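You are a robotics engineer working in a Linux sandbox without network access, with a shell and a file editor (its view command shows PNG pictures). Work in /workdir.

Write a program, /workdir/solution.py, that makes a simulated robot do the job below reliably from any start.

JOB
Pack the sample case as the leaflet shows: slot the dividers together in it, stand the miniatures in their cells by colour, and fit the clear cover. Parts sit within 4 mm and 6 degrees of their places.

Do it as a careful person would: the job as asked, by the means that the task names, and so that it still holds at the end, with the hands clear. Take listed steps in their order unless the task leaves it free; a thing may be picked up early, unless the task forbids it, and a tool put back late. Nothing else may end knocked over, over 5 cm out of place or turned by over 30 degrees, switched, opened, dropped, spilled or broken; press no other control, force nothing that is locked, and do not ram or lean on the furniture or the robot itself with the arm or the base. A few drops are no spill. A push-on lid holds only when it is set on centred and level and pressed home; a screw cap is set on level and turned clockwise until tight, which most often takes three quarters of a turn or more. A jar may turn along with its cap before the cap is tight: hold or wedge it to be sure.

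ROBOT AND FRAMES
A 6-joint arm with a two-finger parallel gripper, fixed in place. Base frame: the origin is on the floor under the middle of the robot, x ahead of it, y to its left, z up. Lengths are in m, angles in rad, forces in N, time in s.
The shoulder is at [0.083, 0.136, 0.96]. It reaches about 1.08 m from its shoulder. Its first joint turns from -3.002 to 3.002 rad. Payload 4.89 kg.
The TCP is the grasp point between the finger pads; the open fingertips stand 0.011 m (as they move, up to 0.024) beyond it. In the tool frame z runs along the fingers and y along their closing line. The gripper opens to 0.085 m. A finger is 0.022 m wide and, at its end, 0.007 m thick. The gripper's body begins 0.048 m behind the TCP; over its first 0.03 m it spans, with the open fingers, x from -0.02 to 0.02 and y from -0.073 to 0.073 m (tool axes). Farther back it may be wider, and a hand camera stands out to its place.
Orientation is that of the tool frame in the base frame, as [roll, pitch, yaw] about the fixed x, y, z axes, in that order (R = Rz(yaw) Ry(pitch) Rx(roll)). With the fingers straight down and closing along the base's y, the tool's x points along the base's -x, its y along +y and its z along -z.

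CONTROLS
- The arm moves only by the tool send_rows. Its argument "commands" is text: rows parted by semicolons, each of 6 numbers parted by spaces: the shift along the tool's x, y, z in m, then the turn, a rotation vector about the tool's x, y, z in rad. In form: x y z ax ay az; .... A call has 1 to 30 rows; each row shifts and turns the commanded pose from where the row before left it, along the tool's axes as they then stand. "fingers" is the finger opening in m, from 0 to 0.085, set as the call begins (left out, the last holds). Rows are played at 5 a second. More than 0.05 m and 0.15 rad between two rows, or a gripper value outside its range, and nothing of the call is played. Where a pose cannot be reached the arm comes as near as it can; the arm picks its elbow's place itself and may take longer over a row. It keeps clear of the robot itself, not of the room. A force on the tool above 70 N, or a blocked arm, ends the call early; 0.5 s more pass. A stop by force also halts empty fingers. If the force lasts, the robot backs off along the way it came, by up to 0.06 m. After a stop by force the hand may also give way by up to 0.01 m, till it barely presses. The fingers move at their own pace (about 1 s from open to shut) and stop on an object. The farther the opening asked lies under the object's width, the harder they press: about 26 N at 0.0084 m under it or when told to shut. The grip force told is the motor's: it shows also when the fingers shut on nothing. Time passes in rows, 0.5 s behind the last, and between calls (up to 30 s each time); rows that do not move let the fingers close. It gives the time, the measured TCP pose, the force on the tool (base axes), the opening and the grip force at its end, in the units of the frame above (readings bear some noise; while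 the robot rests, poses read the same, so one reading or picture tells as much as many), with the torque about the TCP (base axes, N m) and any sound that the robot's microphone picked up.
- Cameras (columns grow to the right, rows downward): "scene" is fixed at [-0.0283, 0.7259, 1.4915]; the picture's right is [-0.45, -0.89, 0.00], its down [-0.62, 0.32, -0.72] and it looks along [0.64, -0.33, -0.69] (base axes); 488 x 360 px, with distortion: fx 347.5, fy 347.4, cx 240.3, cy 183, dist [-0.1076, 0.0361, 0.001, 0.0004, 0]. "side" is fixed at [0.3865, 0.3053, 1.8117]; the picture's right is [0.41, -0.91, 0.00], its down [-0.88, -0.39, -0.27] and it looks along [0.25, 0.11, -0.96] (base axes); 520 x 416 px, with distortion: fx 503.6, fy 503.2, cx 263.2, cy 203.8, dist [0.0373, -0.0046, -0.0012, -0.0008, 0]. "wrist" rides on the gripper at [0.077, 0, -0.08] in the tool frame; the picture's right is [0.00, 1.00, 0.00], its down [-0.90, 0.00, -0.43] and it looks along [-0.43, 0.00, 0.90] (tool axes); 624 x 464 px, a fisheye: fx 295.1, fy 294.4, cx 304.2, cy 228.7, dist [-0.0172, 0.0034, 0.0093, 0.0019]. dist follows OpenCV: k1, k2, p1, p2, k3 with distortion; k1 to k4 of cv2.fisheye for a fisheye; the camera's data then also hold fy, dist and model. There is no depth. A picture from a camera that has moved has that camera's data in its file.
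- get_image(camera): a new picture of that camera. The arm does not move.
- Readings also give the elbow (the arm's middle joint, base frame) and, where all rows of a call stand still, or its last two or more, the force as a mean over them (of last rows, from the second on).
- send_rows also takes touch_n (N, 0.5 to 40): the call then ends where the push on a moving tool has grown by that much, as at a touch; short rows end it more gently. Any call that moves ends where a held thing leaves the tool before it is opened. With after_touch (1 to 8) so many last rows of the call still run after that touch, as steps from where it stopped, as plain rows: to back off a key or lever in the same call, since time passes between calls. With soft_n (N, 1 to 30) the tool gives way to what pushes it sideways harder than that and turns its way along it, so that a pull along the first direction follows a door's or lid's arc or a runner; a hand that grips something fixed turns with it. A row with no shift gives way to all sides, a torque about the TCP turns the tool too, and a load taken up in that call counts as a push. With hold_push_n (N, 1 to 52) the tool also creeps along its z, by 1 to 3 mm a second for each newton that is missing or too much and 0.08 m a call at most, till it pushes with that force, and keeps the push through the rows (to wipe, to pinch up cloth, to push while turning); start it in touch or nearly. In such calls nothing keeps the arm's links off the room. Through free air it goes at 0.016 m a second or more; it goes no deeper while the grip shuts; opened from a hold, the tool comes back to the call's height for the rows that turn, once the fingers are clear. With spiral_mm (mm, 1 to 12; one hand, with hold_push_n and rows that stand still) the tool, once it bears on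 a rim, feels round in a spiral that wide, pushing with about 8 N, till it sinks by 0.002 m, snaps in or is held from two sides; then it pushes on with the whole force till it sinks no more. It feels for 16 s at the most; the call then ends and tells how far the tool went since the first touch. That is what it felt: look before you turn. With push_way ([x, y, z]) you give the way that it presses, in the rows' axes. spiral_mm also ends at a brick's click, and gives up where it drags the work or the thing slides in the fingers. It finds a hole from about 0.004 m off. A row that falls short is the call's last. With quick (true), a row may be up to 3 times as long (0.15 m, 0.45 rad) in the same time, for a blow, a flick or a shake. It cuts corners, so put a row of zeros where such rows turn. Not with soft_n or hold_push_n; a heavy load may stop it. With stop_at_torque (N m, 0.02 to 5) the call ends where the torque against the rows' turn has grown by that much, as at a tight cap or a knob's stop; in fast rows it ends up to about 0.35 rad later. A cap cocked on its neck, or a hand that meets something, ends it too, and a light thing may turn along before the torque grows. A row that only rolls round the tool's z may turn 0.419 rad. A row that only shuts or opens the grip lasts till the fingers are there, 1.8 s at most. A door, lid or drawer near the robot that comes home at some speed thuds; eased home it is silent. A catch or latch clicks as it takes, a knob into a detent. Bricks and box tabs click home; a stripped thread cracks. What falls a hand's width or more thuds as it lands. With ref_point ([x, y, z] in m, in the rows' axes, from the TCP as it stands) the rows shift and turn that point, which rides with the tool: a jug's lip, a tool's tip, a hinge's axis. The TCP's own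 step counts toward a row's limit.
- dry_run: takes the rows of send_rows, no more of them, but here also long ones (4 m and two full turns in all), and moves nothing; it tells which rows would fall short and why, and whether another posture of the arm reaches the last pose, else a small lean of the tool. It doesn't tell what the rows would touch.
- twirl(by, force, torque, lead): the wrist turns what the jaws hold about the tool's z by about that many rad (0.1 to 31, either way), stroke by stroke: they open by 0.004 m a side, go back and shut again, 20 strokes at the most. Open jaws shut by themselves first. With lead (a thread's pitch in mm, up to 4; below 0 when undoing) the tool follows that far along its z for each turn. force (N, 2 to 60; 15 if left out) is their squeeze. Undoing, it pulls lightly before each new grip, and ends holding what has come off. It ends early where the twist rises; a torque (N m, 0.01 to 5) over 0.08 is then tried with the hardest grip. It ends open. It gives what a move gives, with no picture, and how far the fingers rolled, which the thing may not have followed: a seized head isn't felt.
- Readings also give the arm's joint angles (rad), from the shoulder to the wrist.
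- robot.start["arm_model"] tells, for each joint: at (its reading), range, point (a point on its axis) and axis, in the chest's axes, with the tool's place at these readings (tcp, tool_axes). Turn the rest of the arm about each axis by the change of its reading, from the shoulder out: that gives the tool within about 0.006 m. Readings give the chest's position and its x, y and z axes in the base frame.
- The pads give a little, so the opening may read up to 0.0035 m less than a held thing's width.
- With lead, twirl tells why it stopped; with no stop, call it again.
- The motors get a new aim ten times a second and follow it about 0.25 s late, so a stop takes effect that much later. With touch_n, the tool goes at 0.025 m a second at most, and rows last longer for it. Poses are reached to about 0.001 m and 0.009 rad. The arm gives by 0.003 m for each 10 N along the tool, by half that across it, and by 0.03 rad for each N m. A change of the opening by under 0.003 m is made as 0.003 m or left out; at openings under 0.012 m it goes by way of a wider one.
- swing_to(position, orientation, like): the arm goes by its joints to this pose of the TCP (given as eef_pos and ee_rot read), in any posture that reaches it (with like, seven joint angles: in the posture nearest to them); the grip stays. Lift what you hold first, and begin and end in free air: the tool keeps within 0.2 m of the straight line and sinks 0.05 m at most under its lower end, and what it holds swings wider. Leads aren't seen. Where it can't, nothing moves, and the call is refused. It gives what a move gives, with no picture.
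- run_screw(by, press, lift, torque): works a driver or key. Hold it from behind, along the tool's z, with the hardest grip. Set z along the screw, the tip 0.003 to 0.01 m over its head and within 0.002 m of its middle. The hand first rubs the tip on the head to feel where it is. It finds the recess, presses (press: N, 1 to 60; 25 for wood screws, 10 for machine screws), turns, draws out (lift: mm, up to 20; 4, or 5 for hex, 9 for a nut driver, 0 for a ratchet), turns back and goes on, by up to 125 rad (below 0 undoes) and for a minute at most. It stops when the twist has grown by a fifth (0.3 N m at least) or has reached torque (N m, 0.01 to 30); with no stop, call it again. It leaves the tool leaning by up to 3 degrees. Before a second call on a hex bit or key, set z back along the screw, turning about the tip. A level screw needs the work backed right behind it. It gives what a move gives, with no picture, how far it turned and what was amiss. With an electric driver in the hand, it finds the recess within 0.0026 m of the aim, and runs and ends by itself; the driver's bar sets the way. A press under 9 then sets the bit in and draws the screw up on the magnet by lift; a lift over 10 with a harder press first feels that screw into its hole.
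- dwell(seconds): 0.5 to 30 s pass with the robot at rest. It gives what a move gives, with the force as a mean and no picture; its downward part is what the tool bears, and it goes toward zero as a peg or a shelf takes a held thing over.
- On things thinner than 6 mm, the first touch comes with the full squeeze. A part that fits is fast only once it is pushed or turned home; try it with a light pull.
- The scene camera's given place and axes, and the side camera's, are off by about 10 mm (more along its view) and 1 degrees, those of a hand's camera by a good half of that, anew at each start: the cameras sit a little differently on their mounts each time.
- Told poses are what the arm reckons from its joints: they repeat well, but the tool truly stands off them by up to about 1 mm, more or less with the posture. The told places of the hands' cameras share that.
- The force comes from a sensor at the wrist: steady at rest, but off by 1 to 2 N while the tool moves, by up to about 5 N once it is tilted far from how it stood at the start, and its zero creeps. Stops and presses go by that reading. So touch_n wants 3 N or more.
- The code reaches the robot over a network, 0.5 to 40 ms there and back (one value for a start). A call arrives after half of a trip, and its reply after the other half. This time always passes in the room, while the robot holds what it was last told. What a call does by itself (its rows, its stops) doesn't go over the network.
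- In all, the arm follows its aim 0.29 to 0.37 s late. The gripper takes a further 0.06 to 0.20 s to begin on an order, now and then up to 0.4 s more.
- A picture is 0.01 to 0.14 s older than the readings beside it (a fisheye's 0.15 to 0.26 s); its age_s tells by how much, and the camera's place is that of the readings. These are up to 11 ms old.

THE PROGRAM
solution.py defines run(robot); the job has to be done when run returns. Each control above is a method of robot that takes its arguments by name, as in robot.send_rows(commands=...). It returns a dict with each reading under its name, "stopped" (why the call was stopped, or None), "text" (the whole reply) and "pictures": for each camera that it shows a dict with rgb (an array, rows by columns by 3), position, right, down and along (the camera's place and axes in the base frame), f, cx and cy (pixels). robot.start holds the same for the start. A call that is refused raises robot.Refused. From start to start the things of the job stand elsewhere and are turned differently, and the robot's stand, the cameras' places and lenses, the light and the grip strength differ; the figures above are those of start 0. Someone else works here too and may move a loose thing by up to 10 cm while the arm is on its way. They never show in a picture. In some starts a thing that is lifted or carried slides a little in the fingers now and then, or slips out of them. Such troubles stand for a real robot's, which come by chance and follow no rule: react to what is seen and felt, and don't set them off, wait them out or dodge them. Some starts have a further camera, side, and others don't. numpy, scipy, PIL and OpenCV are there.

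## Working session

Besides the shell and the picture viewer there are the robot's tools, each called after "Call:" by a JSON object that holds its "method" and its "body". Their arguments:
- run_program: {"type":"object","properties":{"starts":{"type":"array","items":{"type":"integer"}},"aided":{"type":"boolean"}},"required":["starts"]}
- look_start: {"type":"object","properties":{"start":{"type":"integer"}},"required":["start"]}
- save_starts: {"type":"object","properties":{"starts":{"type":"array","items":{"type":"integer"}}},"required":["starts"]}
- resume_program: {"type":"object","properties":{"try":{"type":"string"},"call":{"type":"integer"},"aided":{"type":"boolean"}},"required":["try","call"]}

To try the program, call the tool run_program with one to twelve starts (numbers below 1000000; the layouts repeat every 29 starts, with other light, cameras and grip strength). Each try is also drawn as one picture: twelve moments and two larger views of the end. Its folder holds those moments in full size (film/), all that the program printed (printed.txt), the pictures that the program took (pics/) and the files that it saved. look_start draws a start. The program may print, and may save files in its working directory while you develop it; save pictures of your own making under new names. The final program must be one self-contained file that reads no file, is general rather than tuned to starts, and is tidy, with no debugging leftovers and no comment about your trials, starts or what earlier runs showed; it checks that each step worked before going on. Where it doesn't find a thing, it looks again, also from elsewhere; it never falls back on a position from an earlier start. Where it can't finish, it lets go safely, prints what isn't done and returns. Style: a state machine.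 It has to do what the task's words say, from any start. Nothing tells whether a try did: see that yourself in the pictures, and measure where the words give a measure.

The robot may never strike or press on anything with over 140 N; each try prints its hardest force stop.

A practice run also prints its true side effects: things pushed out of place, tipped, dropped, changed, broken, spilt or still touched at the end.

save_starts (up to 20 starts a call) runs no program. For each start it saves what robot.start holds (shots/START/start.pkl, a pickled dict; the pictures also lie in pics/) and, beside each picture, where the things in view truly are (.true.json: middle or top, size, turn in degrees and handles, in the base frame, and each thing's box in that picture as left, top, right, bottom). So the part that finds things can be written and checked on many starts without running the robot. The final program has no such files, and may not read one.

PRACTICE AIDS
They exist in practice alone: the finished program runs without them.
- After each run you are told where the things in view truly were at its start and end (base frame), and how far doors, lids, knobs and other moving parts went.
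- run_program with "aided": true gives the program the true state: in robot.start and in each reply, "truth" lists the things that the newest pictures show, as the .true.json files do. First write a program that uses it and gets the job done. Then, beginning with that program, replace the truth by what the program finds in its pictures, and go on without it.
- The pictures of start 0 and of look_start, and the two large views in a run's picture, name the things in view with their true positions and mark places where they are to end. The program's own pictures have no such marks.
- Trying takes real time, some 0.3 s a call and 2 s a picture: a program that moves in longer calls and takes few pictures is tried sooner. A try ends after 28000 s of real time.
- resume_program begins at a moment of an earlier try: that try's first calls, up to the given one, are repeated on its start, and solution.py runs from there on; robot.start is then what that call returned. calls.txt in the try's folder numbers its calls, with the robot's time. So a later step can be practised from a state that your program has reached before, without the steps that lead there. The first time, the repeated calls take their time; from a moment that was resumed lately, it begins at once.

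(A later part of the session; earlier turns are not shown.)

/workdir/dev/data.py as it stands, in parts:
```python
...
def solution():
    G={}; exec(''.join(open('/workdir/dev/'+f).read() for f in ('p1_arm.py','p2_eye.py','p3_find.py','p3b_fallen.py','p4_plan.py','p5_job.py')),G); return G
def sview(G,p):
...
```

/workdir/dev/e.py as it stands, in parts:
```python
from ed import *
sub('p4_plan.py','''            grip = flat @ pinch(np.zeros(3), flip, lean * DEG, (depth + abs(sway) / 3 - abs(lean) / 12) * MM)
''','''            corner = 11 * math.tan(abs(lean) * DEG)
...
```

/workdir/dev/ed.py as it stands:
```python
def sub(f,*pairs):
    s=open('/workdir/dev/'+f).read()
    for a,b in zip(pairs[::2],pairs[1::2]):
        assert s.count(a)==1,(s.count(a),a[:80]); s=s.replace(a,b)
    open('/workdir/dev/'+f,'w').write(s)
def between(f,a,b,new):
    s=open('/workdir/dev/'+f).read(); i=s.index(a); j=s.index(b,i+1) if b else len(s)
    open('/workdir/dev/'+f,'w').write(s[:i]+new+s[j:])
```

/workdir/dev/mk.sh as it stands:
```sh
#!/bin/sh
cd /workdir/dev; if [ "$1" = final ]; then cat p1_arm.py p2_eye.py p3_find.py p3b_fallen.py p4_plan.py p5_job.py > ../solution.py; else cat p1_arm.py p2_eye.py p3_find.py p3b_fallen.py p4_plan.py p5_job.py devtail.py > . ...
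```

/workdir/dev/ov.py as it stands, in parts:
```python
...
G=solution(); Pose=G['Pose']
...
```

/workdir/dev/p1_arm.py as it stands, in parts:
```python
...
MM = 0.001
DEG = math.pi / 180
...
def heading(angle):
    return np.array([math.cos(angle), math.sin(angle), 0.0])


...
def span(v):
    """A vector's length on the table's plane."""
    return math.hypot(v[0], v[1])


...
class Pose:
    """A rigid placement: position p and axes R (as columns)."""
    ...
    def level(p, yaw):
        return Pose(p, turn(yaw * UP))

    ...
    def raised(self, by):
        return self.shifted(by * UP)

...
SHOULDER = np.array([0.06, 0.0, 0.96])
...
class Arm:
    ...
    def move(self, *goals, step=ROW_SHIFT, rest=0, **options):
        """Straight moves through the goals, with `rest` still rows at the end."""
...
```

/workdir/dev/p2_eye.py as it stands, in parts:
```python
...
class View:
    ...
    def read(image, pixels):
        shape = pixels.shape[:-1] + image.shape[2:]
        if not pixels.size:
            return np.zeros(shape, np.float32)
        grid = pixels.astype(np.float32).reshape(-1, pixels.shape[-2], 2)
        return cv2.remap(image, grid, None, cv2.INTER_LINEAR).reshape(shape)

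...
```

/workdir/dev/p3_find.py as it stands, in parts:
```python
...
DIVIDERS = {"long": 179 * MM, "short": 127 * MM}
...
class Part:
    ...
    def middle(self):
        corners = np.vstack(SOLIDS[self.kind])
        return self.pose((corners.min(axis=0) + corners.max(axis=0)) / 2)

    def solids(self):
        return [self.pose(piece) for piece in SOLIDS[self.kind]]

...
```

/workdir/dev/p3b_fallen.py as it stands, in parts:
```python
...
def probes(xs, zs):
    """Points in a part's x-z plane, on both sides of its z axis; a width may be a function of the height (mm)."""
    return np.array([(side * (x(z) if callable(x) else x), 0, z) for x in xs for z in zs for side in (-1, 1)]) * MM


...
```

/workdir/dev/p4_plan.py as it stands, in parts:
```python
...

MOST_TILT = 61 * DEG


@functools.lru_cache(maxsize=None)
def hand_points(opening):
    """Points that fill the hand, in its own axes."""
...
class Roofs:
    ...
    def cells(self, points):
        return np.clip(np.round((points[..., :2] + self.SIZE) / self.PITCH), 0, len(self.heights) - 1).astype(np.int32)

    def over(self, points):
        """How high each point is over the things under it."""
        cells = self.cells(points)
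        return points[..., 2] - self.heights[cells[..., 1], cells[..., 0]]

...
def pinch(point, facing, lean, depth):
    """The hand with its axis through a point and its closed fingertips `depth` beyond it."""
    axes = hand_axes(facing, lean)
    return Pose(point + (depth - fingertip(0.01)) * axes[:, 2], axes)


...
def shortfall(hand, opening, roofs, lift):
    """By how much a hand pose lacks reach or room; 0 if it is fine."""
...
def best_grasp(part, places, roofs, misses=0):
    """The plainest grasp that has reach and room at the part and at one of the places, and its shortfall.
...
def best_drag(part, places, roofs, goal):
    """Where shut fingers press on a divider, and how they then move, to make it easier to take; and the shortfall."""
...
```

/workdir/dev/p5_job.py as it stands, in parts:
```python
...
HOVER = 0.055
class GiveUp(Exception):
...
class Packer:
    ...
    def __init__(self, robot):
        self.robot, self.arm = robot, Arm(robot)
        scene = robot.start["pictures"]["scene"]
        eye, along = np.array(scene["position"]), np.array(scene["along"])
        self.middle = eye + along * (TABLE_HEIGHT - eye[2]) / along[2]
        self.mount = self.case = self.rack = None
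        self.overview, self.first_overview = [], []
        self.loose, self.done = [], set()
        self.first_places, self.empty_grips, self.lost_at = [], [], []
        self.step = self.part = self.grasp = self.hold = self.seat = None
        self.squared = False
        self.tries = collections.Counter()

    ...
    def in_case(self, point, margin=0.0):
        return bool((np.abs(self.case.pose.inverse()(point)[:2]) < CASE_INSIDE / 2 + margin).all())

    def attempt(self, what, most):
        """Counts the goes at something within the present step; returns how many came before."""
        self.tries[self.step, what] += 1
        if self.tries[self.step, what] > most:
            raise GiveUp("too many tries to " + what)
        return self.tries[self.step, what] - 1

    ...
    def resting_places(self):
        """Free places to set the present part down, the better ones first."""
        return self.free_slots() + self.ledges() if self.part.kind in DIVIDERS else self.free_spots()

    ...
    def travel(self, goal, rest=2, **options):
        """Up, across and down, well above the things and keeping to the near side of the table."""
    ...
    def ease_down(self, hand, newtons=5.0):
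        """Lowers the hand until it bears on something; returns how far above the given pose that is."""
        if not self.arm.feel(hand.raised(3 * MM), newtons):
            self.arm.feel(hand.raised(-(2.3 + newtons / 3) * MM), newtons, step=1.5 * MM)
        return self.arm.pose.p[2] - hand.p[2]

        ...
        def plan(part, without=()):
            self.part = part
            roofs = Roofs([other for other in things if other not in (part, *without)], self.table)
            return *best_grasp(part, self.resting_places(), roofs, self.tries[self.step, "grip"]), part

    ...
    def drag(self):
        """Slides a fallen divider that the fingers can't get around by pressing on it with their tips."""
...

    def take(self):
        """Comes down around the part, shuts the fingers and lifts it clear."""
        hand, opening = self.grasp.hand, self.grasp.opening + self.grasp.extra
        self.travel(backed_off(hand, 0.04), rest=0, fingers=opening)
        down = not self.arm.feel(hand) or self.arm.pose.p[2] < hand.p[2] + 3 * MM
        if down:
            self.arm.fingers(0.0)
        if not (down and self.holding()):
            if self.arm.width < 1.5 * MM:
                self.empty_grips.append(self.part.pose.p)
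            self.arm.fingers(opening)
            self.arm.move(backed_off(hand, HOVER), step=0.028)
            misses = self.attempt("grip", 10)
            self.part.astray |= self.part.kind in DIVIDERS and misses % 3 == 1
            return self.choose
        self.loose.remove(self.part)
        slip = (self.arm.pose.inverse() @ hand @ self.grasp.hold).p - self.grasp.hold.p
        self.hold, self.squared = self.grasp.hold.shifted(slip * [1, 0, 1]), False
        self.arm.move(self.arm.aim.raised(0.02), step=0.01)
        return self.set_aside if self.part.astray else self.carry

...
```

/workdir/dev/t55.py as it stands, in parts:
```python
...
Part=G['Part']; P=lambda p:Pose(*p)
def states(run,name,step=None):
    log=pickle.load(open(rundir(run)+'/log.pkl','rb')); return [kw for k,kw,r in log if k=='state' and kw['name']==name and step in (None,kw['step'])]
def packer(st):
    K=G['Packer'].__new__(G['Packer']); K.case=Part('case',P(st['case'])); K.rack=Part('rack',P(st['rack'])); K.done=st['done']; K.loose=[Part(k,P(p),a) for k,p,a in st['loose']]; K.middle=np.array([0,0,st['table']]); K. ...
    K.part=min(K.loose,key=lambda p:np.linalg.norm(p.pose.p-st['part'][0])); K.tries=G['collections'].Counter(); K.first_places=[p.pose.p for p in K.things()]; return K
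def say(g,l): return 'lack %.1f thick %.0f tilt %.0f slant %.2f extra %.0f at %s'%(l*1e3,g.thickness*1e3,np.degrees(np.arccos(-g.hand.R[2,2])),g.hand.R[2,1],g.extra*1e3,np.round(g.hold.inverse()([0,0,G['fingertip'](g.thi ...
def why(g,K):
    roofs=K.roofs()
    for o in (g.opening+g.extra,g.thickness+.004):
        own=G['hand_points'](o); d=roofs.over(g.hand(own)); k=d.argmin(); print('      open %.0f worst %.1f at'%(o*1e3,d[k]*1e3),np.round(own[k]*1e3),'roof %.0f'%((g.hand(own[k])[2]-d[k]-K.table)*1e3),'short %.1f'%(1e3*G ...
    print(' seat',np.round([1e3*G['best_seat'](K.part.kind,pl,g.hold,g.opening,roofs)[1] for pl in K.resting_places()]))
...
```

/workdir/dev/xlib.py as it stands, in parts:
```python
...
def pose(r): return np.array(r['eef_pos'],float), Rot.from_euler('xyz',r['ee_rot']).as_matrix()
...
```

```bash
cd /workdir/dev; for f in p3_find p4_plan p5_job; do diff /workdir/tmp/${f}_v032.py $f.py; done; cat t68.py; cat t55.py; cat f.sh; cat inj.sh; cat res.py
```

```text
20a21
> UPSIDE_DOWN = Pose(DIVIDER_HEIGHT * UP, turn([0, math.pi, 0]))
103c103
<     """Grasps by the faces, which may scoop the top edge up as they shut, and grasps from edge to edge."""
---
>     """Grasps by the faces, which may scoop the upper edge up as they shut, and grasps from edge to edge."""
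105c105,106
<     for flip, lean, offset in itertools.product((0, math.pi), (0, 15, -15, -30, -42), np.linspace(-last, last, 9)):
---
>     edge_up = UPSIDE_DOWN if part.pose.R[2, 2] < -0.2 else Pose()
>     for flip, lean, offset in itertools.product((0, math.pi), (0, 15, -15, -30, -42, -52), np.linspace(-last, last, 9)):
108,109c109,111
<             raised = part.pose @ Pose(R=turn([-upper_face * scoop * DEG, 0, 0])) @ Pose(-scoop**2 / 85 * MM * UP)
<             grip = pinch(np.array([offset, 0, 44 - depth]) * MM, flip, lean * DEG, 0.0)
---
>             raised = (part.pose @ edge_up @ Pose(R=turn([-upper_face * scoop * DEG, 0, 0]))
>                       @ Pose(-scoop**2 / 85 * MM * UP) @ edge_up)
>             grip = edge_up @ pinch(np.array([offset, 0, 44 - depth]) * MM, flip, lean * DEG, 0.0)
113c115,116
<             grip = flat @ pinch(np.zeros(3), flip, lean * DEG, (depth + abs(sway) / 3 - abs(lean) / 12) * MM)
---
>             corner = 11 * math.tan(abs(lean) * DEG)
>             grip = flat @ pinch(np.zeros(3), flip, lean * DEG, (depth + abs(sway) / 3 - corner * 4 / depth) * MM)
195a199,215
> 
> 
> def best_drag(part, places, roofs, goal):
>     """Where shut fingers press on a divider, and how they then move, to make it easier to take; and the shortfall."""
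>     def bother(shift):
>         face = part.pose(probes(np.linspace(0, DIVIDERS[part.kind] / 2 / MM, 5), (8, 36)))
>         if min(roofs.over(face + share * shift).min() for share in (0.5, 1)) < min(roofs.over(face).min(), 0) - 2 * MM:
>             return math.inf
>         moved = Part(part.kind, part.pose.shifted(shift), True)
>         return best_grasp(moved, places, roofs)[1] + 0.02 * span(moved.middle - goal)
> 
>     shift = min((0.055 * heading(part.pose.yaw + k * math.pi / 4) for k in range(8)), key=bother)
>     hands = [pinch(part.middle + along * MM * part.pose.R[:, 0], facing * DEG, lean * DEG, 0.0) for along, lean, facing
>              in itertools.product((0, 25, -25, 50, -50), (0, 15, -15, -30, -45), range(0, 360, 20))]
>     lacks = [max(shortfall(hand.shifted(0.014 * UP + share * shift), 0.0, roofs, 0.04) for share in (0, 0.5, 1))
>              for hand in hands]
>     return hands[np.argmin(lacks)], shift, min(lacks)
15,16c15,20
< LEDGES = [Pose.level(78 * MM * UP, k * math.pi / 2) @ Pose([0, (26 - half) * MM, 0], turn([math.pi / 2, 0, 0]))
<           for k, half in enumerate((75.5, 97.6) * 2)]
---
> # Places for a divider at each side of the cover's top: flat with its top edge jutting out, to be scooped up by it,
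> # or else leaning upside down, to sink flat when it is let go.
> COVER_SIDES = [Pose.level(COVER_TOP * UP, k * math.pi / 2) @ Pose([0, -half * MM, 0])
>                for k, half in enumerate((75.5, 97.6) * 2)]
> JUTTING = Pose([0, 26 * MM, 6 * MM], turn([90 * DEG, 0, 0]))
> LEANING = Pose([0, 14 * MM, 4 * MM], turn([-28 * DEG, 0, 0])) @ UPSIDE_DOWN
117,119c121,124
<         """Places flat on the cover where a divider's top edge juts out towards the robot, to be scooped up."""
<         ledges = [part.pose @ ledge for part in self.loose if part.kind == "cover" for ledge in LEDGES]
<         return sorted(ledges, key=lambda ledge: ledge.R[:, 2] @ (ledge.p - SHOULDER))[:2]
---
>         """Places on the cover for a divider that can't be set upright in one go, those nearer the robot first."""
>         sides = sorted((part.pose @ side for part in self.loose if part.kind == "cover" for side in COVER_SIDES),
>                        key=lambda side: side.R[:, 1] @ (SHOULDER - side.p))
>         return [side @ JUTTING for side in sides[:2]] + [side @ LEANING for side in sides]
531a537,539
>         if fallen.kind in DIVIDERS and lack > (5 * MM if abs(fallen.pose.R[2, 1]) > 0.95 else 0.015):
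>             self.part = fallen
>             return self.drag
538a547,558
> 
>     def drag(self):
>         """Slides a fallen divider that the fingers can't get around by pressing on it with their tips."""
>         hand, shift, lack = best_drag(self.part, self.resting_places(), self.roofs(), self.case.pose.p)
>         if lack > 0.01:
>             raise GiveUp("a fallen divider is out of reach")
>         self.travel(hand.raised(0.04), fingers=0.0)
>         self.ease_down(hand, 6.0)
>         self.arm.move(self.arm.aim.shifted(shift), step=5 * MM)
>         self.arm.move(self.arm.aim.raised(HOVER), step=0.028)
>         self.part.pose = self.part.pose.shifted(shift)
>         return self.size_up_divider
from t55 import *
st=states('033_start85','plan_rescue')[-1]; K=packer(st); t=time.time()
h,s,l=G['best_drag'](K.part,K.resting_places(),K.roofs(),K.case.pose.p); print(h.p,h.R[:,2],s,l,time.time()-t)
K.part.pose=K.part.pose.shifted(s); g,l=G['best_grasp'](K.part,K.resting_places(),K.roofs()); print(say(g,l),G['posture'](g.hand)); why(g,K)
# offline rescue plans at recorded plan_rescue states
from ov import *
import sys,time
Part=G['Part']; P=lambda p:Pose(*p)
def states(run,name,step=None):
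    log=pickle.load(open(rundir(run)+'/log.pkl','rb')); return [kw for k,kw,r in log if k=='state' and kw['name']==name and step in (None,kw['step'])]
def packer(st):
    K=G['Packer'].__new__(G['Packer']); K.case=Part('case',P(st['case'])); K.rack=Part('rack',P(st['rack'])); K.done=st['done']; K.loose=[Part(k,P(p),a) for k,p,a in st['loose']]; K.middle=np.array([0,0,st['table']]); K.step=st['step']
    K.part=min(K.loose,key=lambda p:np.linalg.norm(p.pose.p-st['part'][0])); K.tries=G['collections'].Counter(); K.first_places=[p.pose.p for p in K.things()]; return K
def say(g,l): return 'lack %.1f thick %.0f tilt %.0f slant %.2f extra %.0f at %s'%(l*1e3,g.thickness*1e3,np.degrees(np.arccos(-g.hand.R[2,2])),g.hand.R[2,1],g.extra*1e3,np.round(g.hold.inverse()([0,0,G['fingertip'](g.thickness)])*1e3))
def why(g,K):
    roofs=K.roofs()
    for o in (g.opening+g.extra,g.thickness+.004):
        own=G['hand_points'](o); d=roofs.over(g.hand(own)); k=d.argmin(); print('      open %.0f worst %.1f at'%(o*1e3,d[k]*1e3),np.round(own[k]*1e3),'roof %.0f'%((g.hand(own[k])[2]-d[k]-K.table)*1e3),'short %.1f'%(1e3*G['shortfall'](g.hand,o,roofs,.04)),end='')
    print(' seat',np.round([1e3*G['best_seat'](K.part.kind,pl,g.hold,g.opening,roofs)[1] for pl in K.resting_places()]))
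if __name__=='__main__':
  import os
  if not os.path.exists('/workdir/tmp/plans.pkl'):
    S=[(r,states(r,'plan_rescue',s)[n]) for r,s,n in (('024_start24',1,0),('024_start2',0,0),('024_start1',3,0),('024_start25',2,1),('022_start11',0,2),('023_start15',1,0))]; pickle.dump(S,open('/workdir/tmp/plans.pkl','wb'))
  for run,st in pickle.load(open('/workdir/tmp/plans.pkl','rb')):
    K=packer(st); t=time.time(); g,l=G['best_grasp'](K.part,K.resting_places(),K.roofs()); print(run,say(g,l),'%.1fs'%(time.time()-t)); why(g,K)
#!/bin/sh
# usage: f.sh run step : the gist of one step
awk -v s="$2" '/^STATE/{on=($3==s)} on' /workdir/runs/$1/notes.txt | grep -E "STATE|fallen|grasp|INJECT|stopped|ease_down|'fingers': 0.0}|heard" | sed -e 's/stopped in row \([0-9]*\): the force on the tool changed.*/TOUCH r\1/' -e "s/{'touch_n': \([0-9.]*\)}/t\1/" -e 's/  */ /g' -e 's/^STATE \([a-z_]*\).*/@\1/' | cut -c1-110 | awk '/^@/{printf "%s ",$0; next} {print}'
#!/bin/sh
# usage: inj.sh 'INJECT expr' salt
sed -i "s/^INJECT=.*/INJECT=$1; SALT=${2:-0}/" /workdir/dev/devtail.py; /workdir/dev/mk.sh
# usage: res.py run step nth : embeds the state of that 'choose' in the dev build, prints the call to resume from
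from t55 import *
import base64,re,os
log=pickle.load(open(rundir(sys.argv[1])+'/log.pkl','rb')); n=0; found=[]; S=None
for k,kw,r in log[1:]:
    if k=='state' and kw['name']=='choose':
        S=S or kw
        if kw['step']==int(sys.argv[2]): found.append((n,kw))
    elif k not in('state','tag'): n+=1
n,st=found[int(sys.argv[3])]; first=[S['case'][0]]+[p[0] for k,p,a in S['loose'] if k not in('long','short')]
sc={k:v for k,v in log[0][2]['pictures']['scene'].items() if k in('position','along')}
s=open('devtail.py').read(); s=re.sub(r"(?m)^RESUME=.*","RESUME='%s'"%base64.b64encode(pickle.dumps((st,first,sc))).decode(),s); open('devtail.py','w').write(s); os.system('./mk.sh'); print('call',n)
```

```bash
cd /workdir/dev; cat > t69.py <<'E'
from t55 import *
for st in states('034_start85','plan_rescue')[-3:]:
    K=packer(st); p=K.part
    print('pose',np.round((p.pose.p-[0,0,K.table])*1e3),np.round(p.pose.R[2],3),'mid',np.round((p.middle-[0,0,K.table])*1e3,1),'r',G['span'](p.middle-G['SHOULDER']))
    g,l=G['best_grasp'](K.part,K.resting_places(),K.roofs()); print(say(g,l),G['posture'](g.hand)); why(g,K)
    roofs=K.roofs()
    opts=sorted(G['grasps'](p),key=lambda o:o[0])
    n=0
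    for c,g in opts:
        if g.thickness>0.02 and abs(g.hand.R[2,1])<0.06:
            l=max(G['shortfall'](g.hand,o,roofs,.04) for o in (g.opening,g.thickness+.004))
            if l<0.004:
                print('%.1f'%c,say(g,l)); why(g,K); n+=1
                if n>4: break
E
python3 t69.py
```

```text
pose [879. 456.   2.] [-0.    1.   -0.01] mid [894.8 471.1   1.6] r 0.9585604855512472
lack 6.5 thick 44 tilt 42 slant -0.11 extra 0 at [-38.   5.  21.] (np.float64(0.8097008651961016), 0.5097022367715514, -1.8947701044648486)
      open 53 worst -3.8 at [-11.  34.  20.] roof -0 short 4.8      open 48 worst -4.1 at [-11.  32.  21.] roof -0 short 5.1 seat [675. 675.   2.   1. 167. 154. 163. 150.]
pose [872. 464.   2.] [-0.    1.   -0.03] mid [887.8 479.    1.4] r 0.9564027297912502
lack 6.3 thick 44 tilt 42 slant -0.10 extra 0 at [-38.   5.  21.] (np.float64(0.8110071645117363), 0.5222673870290778, -1.8761650717822267)
      open 53 worst -3.5 at [-11.  34.  20.] roof -0 short 4.6      open 48 worst -3.9 at [-11.  32.  21.] roof -0 short 5.0 seat [675. 675.   2.   1. 167. 154. 163. 150.]
pose [848. 491.   2.] [-0.   -1.   -0.02] mid [863.7 506.5   1.8] r 0.9499836831465004
lack 6.2 thick 44 tilt 42 slant -0.10 extra 0 at [59. -5. 21.] (np.float64(0.8097012444855476), 0.5378609558847839, -1.8516754268175541)
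      open 53 worst -3.5 at [-11.  34.  20.] roof -0 short 4.5      open 48 worst -3.9 at [-11.  32.  21.] roof -0 short 4.9 seat [675. 675.   2.   1. 167. 154. 163. 150.]
```

```bash
cd /workdir/dev; ls /workdir/runs/034_start85/ /workdir/runs/034_start85/film | head -40; cat > t70.py <<'E'
from t55 import *
S=states('034_start85','plan_rescue')
for st in S:
    K=packer(st); p=K.part
    print(np.round((p.middle-[0,0,K.table])*1e3,1),np.round(p.pose.R[2],2),'r %.3f'%G['span'](p.middle-G['SHOULDER']),'yaw %.0f'%np.degrees(p.pose.yaw))
K=packer(S[-1]); r=K.roofs(); im=np.clip((r.heights-K.table)*2000,0,255).astype(np.uint8); im=cv2.cvtColor(im,cv2.COLOR_GRAY2BGR)
for st in S:
    p=packer(st).part
    cv2.polylines(im,[cv2.convexHull(r.cells(p.solids()[0]))],True,(0,0,255))
cv2.circle(im,tuple(int(v) for v in r.cells(G['SHOULDER'])),4,(0,255,0))
im=im[550:1200,600:1250][::-1]
cv2.imwrite('/workdir/tmp/a.png',im)
E
python3 t70.py
```

```text
/workdir/runs/034_start85/:
calls.txt
film
film.png
log.pkl
notes.txt
pics
printed.txt
solution.py

/workdir/runs/034_start85/film:
00_115s.png
01_143s.png
02_178s.png
03_228s.png
04_289s.png
05_357s.png
06_399s.png
07_497s.png
08_596s.png
09_733s.png
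10_894s.png
11_1012s.png
[983.3 347.2  14.8] [ 0.   -0.78 -0.62] r 0.986 yaw -45
[993.9 357.4   1.2] [ 0.    1.   -0.04] r 1.000 yaw 135
[994.  357.2   1.5] [-0.    1.   -0.06] r 1.000 yaw 135
[991.1 359.9   1.9] [-0.   -1.   -0.03] r 0.998 yaw -45
[991.2 360.1   1.1] [ 0.   -1.   -0.02] r 0.998 yaw -45
[987.1 364.3   1.5] [-0.   -1.   -0.02] r 0.996 yaw -45
[987.1 364.2   1.2] [ 0.    1.   -0.01] r 0.996 yaw 134
[961.1 391.9   0.6] [-0.    1.   -0.01] r 0.983 yaw 134
[942.8 413.1   1.2] [-0.   -1.   -0.02] r 0.975 yaw -46
[920.2 438.7   1.6] [ 0.   -1.   -0.02] r 0.966 yaw -46
[893.7 467.    1.1] [-0.   -1.   -0.01] r 0.956 yaw -46
[870.1 494.4   1.6] [-0.   -1.   -0.01] r 0.949 yaw -47
[894.8 471.1   1.6] [-0.    1.   -0.01] r 0.959 yaw 134
[887.8 479.    1.4] [-0.    1.   -0.02] r 0.956 yaw 133
[863.7 506.5   1.8] [-0.   -1.   -0.02] r 0.950 yaw -47
```

View /workdir/tmp/a.png

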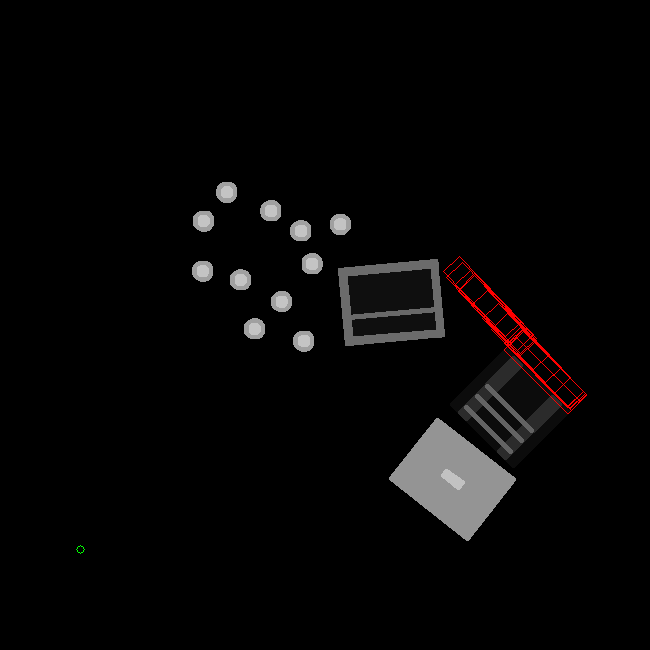

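```bash
cd /workdir/dev; cat > t71.py <<'E'
from t55 import *
K=packer(states('034_start85','plan_rescue')[-1]); p=K.part; S=G['SHOULDER']
for r in (0.6,0.8,0.88,0.95,1.0):
  for yaw in (0,30,60,90):
    b=0.2 if r>0.85 else 1.2
    mid=S+r*G['heading'](-0.55); mid[2]=K.table+.0015
    p.pose=Pose.level(mid,-0.55+np.radians(yaw))@Pose([0,0,0],G['turn']([np.pi/2,0,0]))@Pose([0,0,-.022])
    t=time.time(); g,l=G['best_grasp'](p,K.resting_places(),K.roofs()); print(r,yaw,say(g,l),'%.1fs'%(time.time()-t))
E
python3 t71.py; cat p1_arm.py | sed -n 1,209p
```

```text
0.6 0 lack 0.0 thick 44 tilt 52 slant -0.00 extra 0 at [-11.   8.  22.] 4.0s
0.6 30 lack 0.0 thick 44 tilt 52 slant 0.00 extra 0 at [-10.   8.  22.] 4.4s
0.6 60 lack 0.0 thick 44 tilt 52 slant 0.00 extra 0 at [-10.   8.  22.] 4.2s
0.6 90 lack 0.0 thick 44 tilt 52 slant 0.00 extra 0 at [-10.   8.  22.] 4.5s
0.8 0 lack 0.1 thick 44 tilt 30 slant 0.00 extra 0 at [-39.   4.  22.] 2.6s
0.8 30 lack 0.0 thick 44 tilt 52 slant 0.00 extra 0 at [-10.   8.  22.] 2.9s
0.8 60 lack 0.0 thick 44 tilt 52 slant 0.00 extra 0 at [-10.   8.  22.] 3.0s
0.8 90 lack 0.0 thick 44 tilt 52 slant 0.00 extra 0 at [-10.   8.  22.] 3.2s
0.88 0 lack 0.2 thick 44 tilt 15 slant 0.00 extra 0 at [-0.  1. 22.] 1.8s
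0.88 30 lack 0.0 thick 44 tilt 52 slant 0.00 extra 0 at [-10.   8.  22.] 2.3s
0.88 60 lack 0.0 thick 44 tilt 52 slant 0.00 extra 0 at [-10.   8.  22.] 2.5s
0.88 90 lack 0.0 thick 44 tilt 52 slant 0.00 extra 0 at [-10.   8.  22.] 2.7s
0.95 0 lack 0.2 thick 44 tilt 15 slant 0.00 extra 0 at [-0.  1. 22.] 1.4s
0.95 30 lack 0.0 thick 44 tilt 52 slant 0.00 extra 0 at [-10.   8.  22.] 2.0s
0.95 60 lack 0.0 thick 44 tilt 52 slant 0.00 extra 0 at [-10.   8.  22.] 1.9s
0.95 90 lack 8.1 thick 44 tilt 17 slant -0.12 extra 0 at [-63.  -1.  22.] 1.8s
1.0 0 lack 0.2 thick 44 tilt 15 slant 0.00 extra 0 at [-21.   1.  22.] 1.2s
1.0 30 lack 0.0 thick 44 tilt 52 slant 0.00 extra 0 at [-10.   8.  22.] 1.6s
1.0 60 lack 0.0 thick 44 tilt 52 slant 0.00 extra 0 at [-10.   8.  22.] 1.3s
1.0 90 lack 138.8 thick 3 tilt 64 slant -0.86 extra 45 at [ 0.  0. 20.] 0.9s
import collections
import functools
import itertools
import math
from dataclasses import dataclass

import cv2
import numpy as np
from scipy.ndimage import gaussian_filter1d, maximum_filter1d
from scipy.spatial.transform import Rotation

MM = 0.001
DEG = math.pi / 180
UP = np.array([0.0, 0.0, 1.0])


# ---------------------------------------------------------------- geometry

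def unit(v):
    return v / np.linalg.norm(v, axis=-1, keepdims=True)


def wrap(angle, period=2 * math.pi):
    return (angle + period / 2) % period - period / 2


def heading(angle):
    return np.array([math.cos(angle), math.sin(angle), 0.0])


def bearing(v):
    return math.atan2(v[1], v[0])


def span(v):
    """A vector's length on the table's plane."""
    return math.hypot(v[0], v[1])


def turn(rotvec):
    return cv2.Rodrigues(np.asarray(rotvec, float))[0]


def turn_of(matrix):
    return Rotation.from_matrix(matrix).as_rotvec()


class Pose:
    """A rigid placement: position p and axes R (as columns)."""

    def __init__(self, p=(0, 0, 0), R=None):
        self.p = np.array(p, float)
        self.R = np.eye(3) if R is None else np.array(R, float)

    @staticmethod
    def level(p, yaw):
        return Pose(p, turn(yaw * UP))

    @property
    def yaw(self):
        return bearing(self.R[:, 0])

    def __matmul__(self, other):
        return Pose(self(other.p), self.R @ other.R)

    def __call__(self, points):
        return np.asarray(points, float) @ self.R.T + self.p

    def inverse(self):
        return Pose(-self.p @ self.R, self.R.T)

    def shifted(self, by):
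        return Pose(self.p + by, self.R)

    def raised(self, by):
        return self.shifted(by * UP)

    def at_height(self, z):
        return self.raised(z - self.p[2])

    def nudged(self, twist):
        """The pose after a shift and a turn in its own axes."""
        return self @ Pose(twist[:3], turn(twist[3:]))

    def to(self, other):
        """The shift and turn in its own axes that lead to another pose."""
        step = self.inverse() @ other
        return np.r_[step.p, turn_of(step.R)]


def hand_axes(facing, lean=0.0):
    """Tool axes with the fingers down and the camera looking along `facing`; `lean` swings the tips that way."""
    ahead, left = heading(facing), heading(facing + math.pi / 2)
    return turn(-lean * left) @ np.column_stack([-ahead, left, -UP])


# ---------------------------------------------------------------- the arm

SHOULDER = np.array([0.06, 0.0, 0.96])
WRIST_OFFSET, WRIST_LINK, HAND_LENGTH = 0.133, 0.100, 0.242
STRETCH = 0.811
ROLL_LIMIT = 165 * DEG
CAMERA_ON_HAND = np.array([0.077, 0.0, -0.080])
ROW_SHIFT, ROW_TURN, ROWS_PER_CALL = 0.045, 0.14, 30


def wrist_frame(pose):
    """The wrist's place from the shoulder, the first joint's angle and the directions of the two wrist links."""
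    z = pose.R[:, 2]
    wrist = pose.p - HAND_LENGTH * z - SHOULDER
    swing = bearing(wrist) - math.asin(min(1.0, WRIST_OFFSET / span(wrist)))
    across = heading(swing + math.pi / 2)
    return wrist, swing, across, unit(np.cross(z, across))


def posture(pose):
    """Shoulder-to-wrist distance, first joint and last joint that a tool pose needs."""
    wrist, swing, across, link = wrist_frame(pose)
    stretch = np.linalg.norm(wrist - WRIST_LINK * link - WRIST_OFFSET * across)
    roll = math.atan2(-pose.R[:, 0] @ np.cross(pose.R[:, 2], link), -pose.R[:, 0] @ link)
    return stretch, swing, roll


def wrist_points(pose):
    """Points on the underside of the wrist's housings."""
    wrist, _, across, link = wrist_frame(pose)
    spine = np.array([(0, 0), (0.05, 0), (0.11, 0), (0.1, 0.06), (0.1, 0.12), (0.1, 0.16)]) @ [link, across]
    rim = [0.025 * heading(k * math.pi / 2) - 0.045 * UP for k in range(4)]
    return (SHOULDER + wrist - spine[:, None] + rim).reshape(-1, 3)


def drawn_in(pose):
    """The pose moved towards the shoulder as far as the arm's length demands."""
    inward = -heading(bearing(pose.p - SHOULDER))
    for _ in range(20):
        excess = posture(pose)[0] - STRETCH - 0.002
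        if excess < 0:
            break
        pose = pose.shifted(inward * (excess + 0.0005))
    return pose


def blend(start, goal):
    """A function from 0..1 to the poses of a straight move that keeps the last joint in range."""
    ends = []
    for pose in (start, goal):
        z = pose.R[:, 2]
        axis = np.cross(-UP, z)
        tilt = axis * math.acos(np.clip(-z[2], -1, 1)) / max(np.linalg.norm(axis), 1e-9)
        facing = bearing(-turn(-tilt) @ pose.R[:, 0])
        _, swing, roll = posture(pose)
        ends.append(np.r_[pose.p, turn(-facing * UP) @ tilt, swing - roll + wrap(facing - swing + roll)])

    def between(share):
        v = ends[0] + share * (ends[1] - ends[0])
        return Pose(v[:3], turn(v[6] * UP) @ turn(v[3:6]) @ hand_axes(0.0))

    return between, abs(ends[1][6] - ends[0][6]) + np.linalg.norm(ends[1][3:6] - ends[0][3:6])


class Arm:
    """Moves the tool in base coordinates and keeps the newest readings."""

    def __init__(self, robot):
        self.robot = robot
        self.note(robot.start)
        self.aim = self.pose

    def note(self, reply):
        self.pose = Pose(reply["eef_pos"], Rotation.from_euler("xyz", reply["ee_rot"]).as_matrix())
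        self.force = np.array(reply.get("mean force", reply["ft_force"]), float)
        self.width = reply["gripper_width"]
        self.stopped = reply["stopped"]

    def play(self, poses, **options):
        """Sends the poses as rows; True if the tool came to the last of them."""
        for first in range(0, len(poses), ROWS_PER_CALL):
            batch = poses[first:first + ROWS_PER_CALL]
            rows = [before.to(after) for before, after in zip([self.aim] + batch, batch)]
            self.note(self.robot.send_rows(commands=";".join(" ".join("%.6f" % v for v in row) for row in rows),
                                           **options))
            miss = batch[-1].to(self.pose)
            gap = np.linalg.norm(miss[:3]) + 0.1 * np.linalg.norm(miss[3:])
            if self.stopped or gap > 12 * MM:
                self.aim = self.pose
                return False
            self.aim = batch[-1].nudged(miss * (1.0 if gap > 2.5 * MM else 0.3))
        return True

    def move(self, *goals, step=ROW_SHIFT, rest=0, **options):
        """Straight moves through the goals, with `rest` still rows at the end."""
        poses, start = [], self.aim
        for goal in goals:
            between, angle = blend(start, goal)
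            count = math.ceil(max(np.linalg.norm(goal.p - start.p) / step, angle / ROW_TURN, 1e-6))
            for count in range(count, 4 * count):
                leg = [drawn_in(between((i + 1) / count)) for i in range(count)]
                if all(np.linalg.norm(a.p - b.p) < 0.049 for a, b in zip([start] + leg, leg)):
                    break
            poses += leg
            start = leg[-1]
        return self.play(poses + [start] * rest, **options)

    def feel(self, goal, newtons=5.0, step=5 * MM, rest=0):
        """A slow move that ends at a touch; True if it touched."""
        return not self.move(goal, step=step, rest=rest, touch_n=newtons)

    def fingers(self, opening):
        self.play([self.aim], fingers=opening)
```

```bash
cd /workdir/dev; cat ed.py e.py | head -30; python3 - <<'E'
s=open('p4_plan.py').read()
s=s.replace("(0, 15, -15, -30, -42, -52), np.linspace","(0, 15, -15, -30, -42), np.linspace")
s=s.replace("corner = 11 * math.tan","corner = 10 * math.tan")
i=s.index("def best_drag")
s=s[:i]+'''def best_drag(part, places, roofs):
    """Where the fingertips press on a fallen divider, and where they slide it to make it easier to take; or None."""
    def pressing(flip, lean, along):
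        hand = pinch(part.middle + along * MM * part.pose.R[:, 0], part.pose.yaw + flip * DEG, lean * DEG, 0.0)
        return hand.raised(part.middle[2] + 1.5 * MM - hand(hand_points(DRAG_OPENING))[:, 2].min())

    face = part.pose(probes(np.linspace(0, DIVIDERS[part.kind] / 2 / MM, 5), (8, 36)))
    hands = [pressing(*how) for how in itertools.product((90, -90), (0, -15, -30, -45, -55), (0, 25, -25))]
    options = []
    for way, twist in itertools.product(range(0, 360, 45), (0, 35, -35)):
        slides = [Pose.level(part.middle + share * 0.055 * heading(part.pose.yaw + way * DEG), share * twist * DEG)
                  @ Pose(-part.middle) for share in (0, 0.25, 0.5, 0.75, 1)]
        if min(roofs.over(slide(face)).min() for slide in slides) < min(roofs.over(face).min(), 0) - 2 * MM:
            continue
        hand = next((hand for hand in hands
                     if all(shortfall(slide @ hand, DRAG_OPENING, roofs, 0.04) < 2 * MM for slide in slides)), None)
        if hand:
            moved = Part(part.kind, slides[-1] @ part.pose, True)
            lack = best_grasp(moved, places, roofs)[1] + 0.05 * span(moved.middle - SHOULDER)
            options.append((lack, (hand, slides[-1])))
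    return min(options, key=lambda option: option[0], default=(0, None))[1]
'''
s=s.replace("MOST_TILT = 61 * DEG\n","MOST_TILT = 61 * DEG\nDRAG_OPENING = 0.05\n")
open('p4_plan.py','w').write(s)
E
./mk.sh; cat > t68.py <<'E'
from t55 import *
for n in (1,-1):
  K=packer(states('034_start85','plan_rescue')[n]); print('from',n)
  for k in range(6):
    p=K.part; g,l=G['best_grasp'](p,K.resting_places(),K.roofs()); print(np.round(p.middle*1e3),'r %.3f yaw %.0f'%(G['span'](p.middle-G['SHOULDER']),np.degrees(p.pose.yaw)),say(g,l))
    if l<0.004: break
    t=time.time(); d=G['best_drag'](p,K.resting_places(),K.roofs())
    if not d: print('none'); break
    h,s=d; print('   drag tilt %.0f'%np.degrees(np.arccos(-h.R[2,2])),'twist %.0f'%np.degrees(s.yaw),'%.0fs'%(time.time()-t)); p.pose=s@p.pose
E
python3 t68.py; python3 t71.py
```

```text
def sub(f,*pairs):
    s=open('/workdir/dev/'+f).read()
    for a,b in zip(pairs[::2],pairs[1::2]):
        assert s.count(a)==1,(s.count(a),a[:80]); s=s.replace(a,b)
    open('/workdir/dev/'+f,'w').write(s)
def between(f,a,b,new):
    s=open('/workdir/dev/'+f).read(); i=s.index(a); j=s.index(b,i+1) if b else len(s)
    open('/workdir/dev/'+f,'w').write(s[:i]+new+s[j:])
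from ed import *
sub('p4_plan.py','''            grip = flat @ pinch(np.zeros(3), flip, lean * DEG, (depth + abs(sway) / 3 - abs(lean) / 12) * MM)
''','''            corner = 11 * math.tan(abs(lean) * DEG)
            grip = flat @ pinch(np.zeros(3), flip, lean * DEG, (depth + abs(sway) / 3 - corner * 4 / depth) * MM)
''','''    hands = [pinch(part.middle + along * part.pose.R[:, 0], bearing(part.middle - SHOULDER), lean * DEG, 0.0)
             for along in (0, 0.025, -0.025, 0.05, -0.05) for lean in (0, -20, -35, -50)]
''','''    hands = [pinch(part.middle + along * MM * part.pose.R[:, 0], facing * DEG, lean * DEG, 0.0) for along, lean, facing
             in itertools.product((0, 25, -25, 50, -50), (0, 15, -15, -30, -45), range(0, 360, 20))]
''')
2055 ../solution.py
from 1
[994. 357. 741.] r 1.000 yaw 135 lack 7.4 thick 44 tilt 42 slant -0.09 extra 0 at [87.  4. 22.]
   drag tilt 30 twist 0 3s
[955. 396. 741.] r 0.979 yaw 135 lack 5.4 thick 44 tilt 42 slant -0.09 extra 0 at [87.  4. 22.]
   drag tilt 15 twist 35 7s
[916. 435. 741.] r 0.961 yaw 170 lack 1.6 thick 44 tilt 2 slant 0.04 extra 0 at [84. -1. 22.]
from -1
[864. 506. 742.] r 0.950 yaw -47 lack 7.6 thick 44 tilt 42 slant -0.10 extra 0 at [38. -4. 22.]
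   drag tilt 15 twist 35 9s
[901. 466. 742.] r 0.962 yaw -12 lack 0.3 thick 44 tilt 1 slant -0.02 extra 0 at [-84.   1.  22.]
0.6 0 lack 0.2 thick 44 tilt 0 slant 0.00 extra 0 at [-0. -1. 22.] 3.3s
0.6 30 lack 0.2 thick 44 tilt 0 slant 0.00 extra 0 at [-0. -1. 22.] 3.8s
0.6 60 lack 0.2 thick 44 tilt 0 slant 0.00 extra 0 at [-0. -1. 22.] 3.6s
0.6 90 lack 0.2 thick 44 tilt 0 slant 0.00 extra 0 at [-0. -1. 22.] 3.6s
0.8 0 lack 0.2 thick 44 tilt 0 slant 0.00 extra 0 at [-0. -1. 22.] 2.2s
0.8 30 lack 0.2 thick 44 tilt 0 slant 0.00 extra 0 at [-0. -1. 22.] 2.6s
0.8 60 lack 0.2 thick 44 tilt 0 slant 0.00 extra 0 at [-0. -1. 22.] 2.7s
0.8 90 lack 0.2 thick 44 tilt 0 slant 0.00 extra 0 at [-0. -1. 22.] 2.8s
0.88 0 lack 0.2 thick 44 tilt 0 slant 0.00 extra 0 at [-0. -1. 22.] 1.7s
0.88 30 lack 0.2 thick 44 tilt 0 slant 0.00 extra 0 at [-0. -1. 22.] 2.0s
0.88 60 lack 0.2 thick 44 tilt 0 slant 0.00 extra 0 at [-0. -1. 22.] 2.1s
0.88 90 lack 0.2 thick 44 tilt 0 slant 0.00 extra 0 at [-0. -1. 22.] 2.2s
0.95 0 lack 0.2 thick 44 tilt 0 slant 0.00 extra 0 at [-42.  -1.  22.] 1.3s
0.95 30 lack 0.2 thick 44 tilt 0 slant 0.00 extra 0 at [-42.  -1.  22.] 1.6s
0.95 60 lack 0.2 thick 44 tilt 0 slant 0.00 extra 0 at [-84.  -1.  22.] 1.6s
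0.95 90 lack 8.4 thick 44 tilt 7 slant -0.12 extra 0 at [-42.  -4.  22.] 1.6s
1.0 0 lack 0.5 thick 44 tilt 0 slant 0.00 extra 0 at [-84.  -1.  22.] 1.0s
1.0 30 lack 0.5 thick 44 tilt 15 slant 0.00 extra 0 at [-42.   1.  22.] 1.3s
1.0 60 lack 0.6 thick 44 tilt 30 slant 0.00 extra 0 at [-65.   4.  22.] 1.1s
1.0 90 lack 138.8 thick 3 tilt 64 slant -0.86 extra 45 at [ 0.  0. 20.] 0.8s
```

```bash
cd /workdir/dev; cat > e.py <<'E'
from ed import *
sub('p5_job.py','''        if fallen.kind in DIVIDERS and lack > (5 * MM if abs(fallen.pose.R[2, 1]) > 0.95 else 0.015):
            self.part = fallen
            return self.drag
''','''        if fallen.kind in DIVIDERS and lack > (5 * MM if abs(fallen.pose.R[2, 1]) > 0.95 else 0.015):
            self.slide = best_drag(plan(fallen)[2], self.resting_places(), self.roofs())
            if self.slide and self.tries[self.step, "drag"] < 6:
                return self.drag
''','self.hold = self.seat = None','self.hold = self.seat = self.slide = None')
between('p5_job.py','    def drag(self):','    def take(self):','''    def drag(self):
        """Slides a fallen divider that the fingers can't get around by pressing on it with their tips."""
        self.attempt("drag", 6)
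        hand, slide = self.slide
        self.travel(hand.raised(0.04), fingers=DRAG_OPENING)
        self.ease_down(hand, 6.0)
        pressing = self.arm.aim.raised(-1.5 * MM)
        self.arm.move(pressing, slide @ pressing, step=4 * MM)
        self.arm.move(self.arm.aim.raised(HOVER), step=0.028)
        self.part.pose = slide @ self.part.pose
        return self.size_up_divider

''')
E
python3 e.py; sed -n '/def plan_rescue/,/def take/p' p5_job.py
```

```text
    def plan_rescue(self):
        """Plans to pick up the fallen part, or else the neighbour that is most in its way."""
        def plan(part, without=()):
            self.part = part
            roofs = Roofs([other for other in things if other not in (part, *without)], self.table)
            return *best_grasp(part, self.resting_places(), roofs, self.tries[self.step, "grip"]), part

        def turn_to_go(part):
            return round(plan(fallen, [part])[1] / (4 * MM)), not part.astray, span(part.middle - fallen.middle)

        fallen, packed = self.part, dict(zip(self.packed(), self.done))
        things = [self.case, self.rack, *packed, *self.loose]
        near = [part for part in self.loose if part is not fallen and part.apart(fallen.middle) < 0.14
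                and part.kind in (DIVIDERS if fallen.kind in DIVIDERS else COLOURS)]
        near += [part for part in packed if {part.kind, fallen.kind} <= set(COLOURS) and part.apart(fallen.middle) < 0.07]
        plans = [plan(fallen)]
        if plans[0][1] > 2 * MM and plan(fallen, near)[1] < plans[0][1] - 2 * MM:
            for part in sorted(near, key=turn_to_go):
                plans.append(plan(part))
                if plans[-1][1] < 2 * MM:
                    break
        self.grasp, lack, self.part = min(plans, key=lambda option: option[1])
        if fallen.kind in DIVIDERS and lack > (5 * MM if abs(fallen.pose.R[2, 1]) > 0.95 else 0.015):
            self.slide = best_drag(plan(fallen)[2], self.resting_places(), self.roofs())
            if self.slide and self.tries[self.step, "drag"] < 6:
                return self.drag
        if lack > 0.015:
            raise GiveUp("a fallen part is out of reach")
        if self.part in packed:
            self.done.remove(packed[self.part])
            self.loose.append(self.part)
        self.part.astray = True
        return self.take

    def drag(self):
        """Slides a fallen divider that the fingers can't get around by pressing on it with their tips."""
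        self.attempt("drag", 6)
        hand, slide = self.slide
        self.travel(hand.raised(0.04), fingers=DRAG_OPENING)
        self.ease_down(hand, 6.0)
        pressing = self.arm.aim.raised(-1.5 * MM)
        self.arm.move(pressing, slide @ pressing, step=4 * MM)
        self.arm.move(self.arm.aim.raised(HOVER), step=0.028)
        self.part.pose = slide @ self.part.pose
        return self.size_up_divider

    def take(self):
```

```bash
cd /workdir/dev; cat > e.py <<'E'
from ed import *
between('p5_job.py','        self.grasp, lack, self.part = min(plans','        if self.part in packed:','''        self.part, (self.grasp, lack, easiest) = fallen, min(plans, key=lambda option: option[1])
        misses, drags = self.tries[self.step, "grip"], self.tries[self.step, "drag"]
        if fallen.kind in DIVIDERS and lack > (3 * MM if misses > drags else 0.015) and not self.in_case(fallen.middle):
            self.slide = best_drag(fallen, self.resting_places(), self.roofs())
            if self.slide:
                return self.drag
        if lack > 0.015:
            raise GiveUp("a fallen part is out of reach")
        self.part = easiest
''')
sub('p5_job.py','self.attempt("drag", 6)','self.attempt("drag", 10)')
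E
python3 e.py; ./mk.sh; sed -n 80,140p devtail.py | cut -c1-220
```

```text
2058 ../solution.py
_R=[]
_bg=best_grasp
def best_grasp(part,places,roofs,misses=0):
    g,l=_bg(part,places,roofs,misses)
    if l>0 or part.astray: note('    grasp lack %.1f'%(l*1e3),'thick %.0f'%(g.thickness*1e3),'tilt %.0f'%np.degrees(np.arccos(-g.hand.R[2,2])),'phi %.0f'%np.degrees(np.arccos(-g.hold.R[2,2])),'slant %.2f'%g.hand.R[2,1],'
    return g,l
_src=[n for n,f in vars(Packer).items() if callable(f) and f.__code__.co_argcount==1 and n not in ('work','packed','things','roofs','to_do','resting_places','free_slots','free_spots','ledges','holding','look','cover_has_
for _n in _src: _state(_n)
RESUME='gASVkQ8AAAAAAAB9lCiMBG5hbWWUjAZjaG9vc2WUjARzdGVwlEsBjARob2xklE6MBW1vdW50lIwWbnVtcHkuX2NvcmUubXVsdGlhcnJheZSMDF9yZWNvbnN0cnVjdJSTlIwFbnVtcHmUjAduZGFycmF5lJOUSwCFlEMBYpSHlFKUKEsBSwOFlGgJjAVkdHlwZZSTlIwCZjiUiYiHlFKU
def _resumed(robot):
    import base64
    st,first,scene=pickle.loads(base64.b64decode(RESUME)); P=lambda p:p and Pose(*p)
    robot.start=dict(robot.start,pictures={'scene':scene}); K=Packer(robot)
    K.mount=P(st['mount']); K.case=Part('case',P(st['case'])); K.rack=Part('rack',P(st['rack'])); K.done=st['done']; K.loose=[Part(k,P(p),a) for k,p,a in st['loose']]; K.middle[2]=st['table']; K.step=st['step']; K.first_
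    def once(): del K.survey; return K.choose
    K.survey=once; return K
def run(robot):
    robot=Recorder(robot); t=time.time(); _R.append(robot)
    rng=np.random.default_rng(int(abs(robot.start['pictures']['scene']['position'][0])*1e5)+SALT if robot.start['clock']<1 else 0)
    for steps,n in INJECT:
        for k in rng.permutation(steps)[:n]: _drops[int(k)]=(rng.uniform(0.15,0.45 if rng.random()<0.85 or k==17 else 1.0),False)
    _more.append(rng.uniform(0.3,0.55))
    _first.extend(sorted(_drops)[-1:])
    print('drops',{k:round(v[0],2) for k,v in sorted(_drops.items())})
    if GATHER: Packer.to_do=lambda s,f=Packer.to_do: f(s)[:1]
    try: (_resumed(robot) if robot.start['clock']>1 else Packer(robot)).work()
    except Exception: note(traceback.format_exc()); print(traceback.format_exc()[-600:])
    finally: robot.dump(); robot.log.clear()
    c=collections.Counter(_seq); import resource; print('MB',resource.getrusage(0).ru_maxrss//1024,'calls',robot.n,'pics',robot.pics,'real %.0f'%(time.time()-t),'repeats',{'%s%s'%k:v for k,v in c.items() if v>1})
```

Call:
{"method": "resume_program", "body": {"try": "032_start85", "call": 67}}

```text
start 85: the program ran to its end; ended at 641 s after 220 calls; force stops 0; side effects: none; picture: runs/035_start85/film.png
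truly, at the start (base frame, m): sample case middle [0.682, 0.493, 0.767], turned -175.0 degrees; long divider middle [0.94, 0.304, 0.768], turned -45.0 degrees; long divider middle [0.962, 0.325, 0.768], turned -45.0 degrees; short divider middle [0.877, 0.24, 0.768], turned -45.0 degrees; short divider middle [0.898, 0.262, 0.768], turned -45.0 degrees; short divider middle [0.919, 0.283, 0.768], turned -45.0 degrees; red miniature middle [0.44, 0.679, 0.789], turned -64.0 degrees; red miniature middle [0.305, 0.658, 0.789], turned -139.0 degrees; red miniature middle [0.501, 0.638, 0.789], turned 60.0 degrees; blue miniature middle [0.38, 0.54, 0.789], turned -153.0 degrees; blue miniature middle [0.304, 0.557, 0.789], turned -85.0 degrees; blue miniature middle [0.523, 0.572, 0.789], turned -62.0 degrees; green miniature middle [0.352, 0.716, 0.789], turned 7.0 degrees; green miniature middle [0.58, 0.651, 0.789], turned -107.0 degrees; green miniature middle [0.506, 0.418, 0.789], turned -64.0 degrees; white miniature middle [0.588, 0.817, 0.789], turned 157.0 degrees
truly, at the end (base frame, m): sample case middle [0.683, 0.494, 0.767], turned -175.0 degrees; long divider middle [0.686, 0.473, 0.77], turned 5.0 degrees; long divider middle [0.682, 0.516, 0.77], turned -175.0 degrees; short divider middle [0.877, 0.24, 0.768], turned -45.0 degrees; short divider middle [0.684, 0.494, 0.77], turned 96.0 degrees; short divider middle [0.919, 0.283, 0.768], turned -45.0 degrees; red miniature middle [0.44, 0.679, 0.789], turned -64.0 degrees; red miniature middle [0.305, 0.658, 0.789], turned -139.0 degrees; red miniature middle [0.501, 0.638, 0.789], turned 60.0 degrees; blue miniature middle [0.38, 0.54, 0.789], turned -153.0 degrees; blue miniature middle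 [0.304, 0.557, 0.789], turned -85.0 degrees; blue miniature middle [0.523, 0.572, 0.789], turned -62.0 degrees; green miniature middle [0.352, 0.716, 0.789], turned 7.0 degrees; green miniature middle [0.58, 0.651, 0.789], turned -107.0 degrees; green miniature middle [0.506, 0.418, 0.789], turned -64.0 degrees; white miniature middle [0.588, 0.817, 0.789], turned 157.0 degrees
drops {}
Cannot finish: STOP
Not in place: short divider, short divider, red miniature, red miniature, red miniature, blue miniature, blue miniature, blue miniature, green miniature, green miniature, green miniature, white miniature, white miniature, white miniature, cover
MB 341 calls 220 pics 52 real 349 repeats {'choose1': 6, 'size_up_divider1': 7, 'plan_rescue1': 6, 'take1': 5, 'drag1': 2, 'set_aside1': 4, 'carry1': 3, 'square_up1': 2, 'slot_in1': 2, 'carry2': 2}
```

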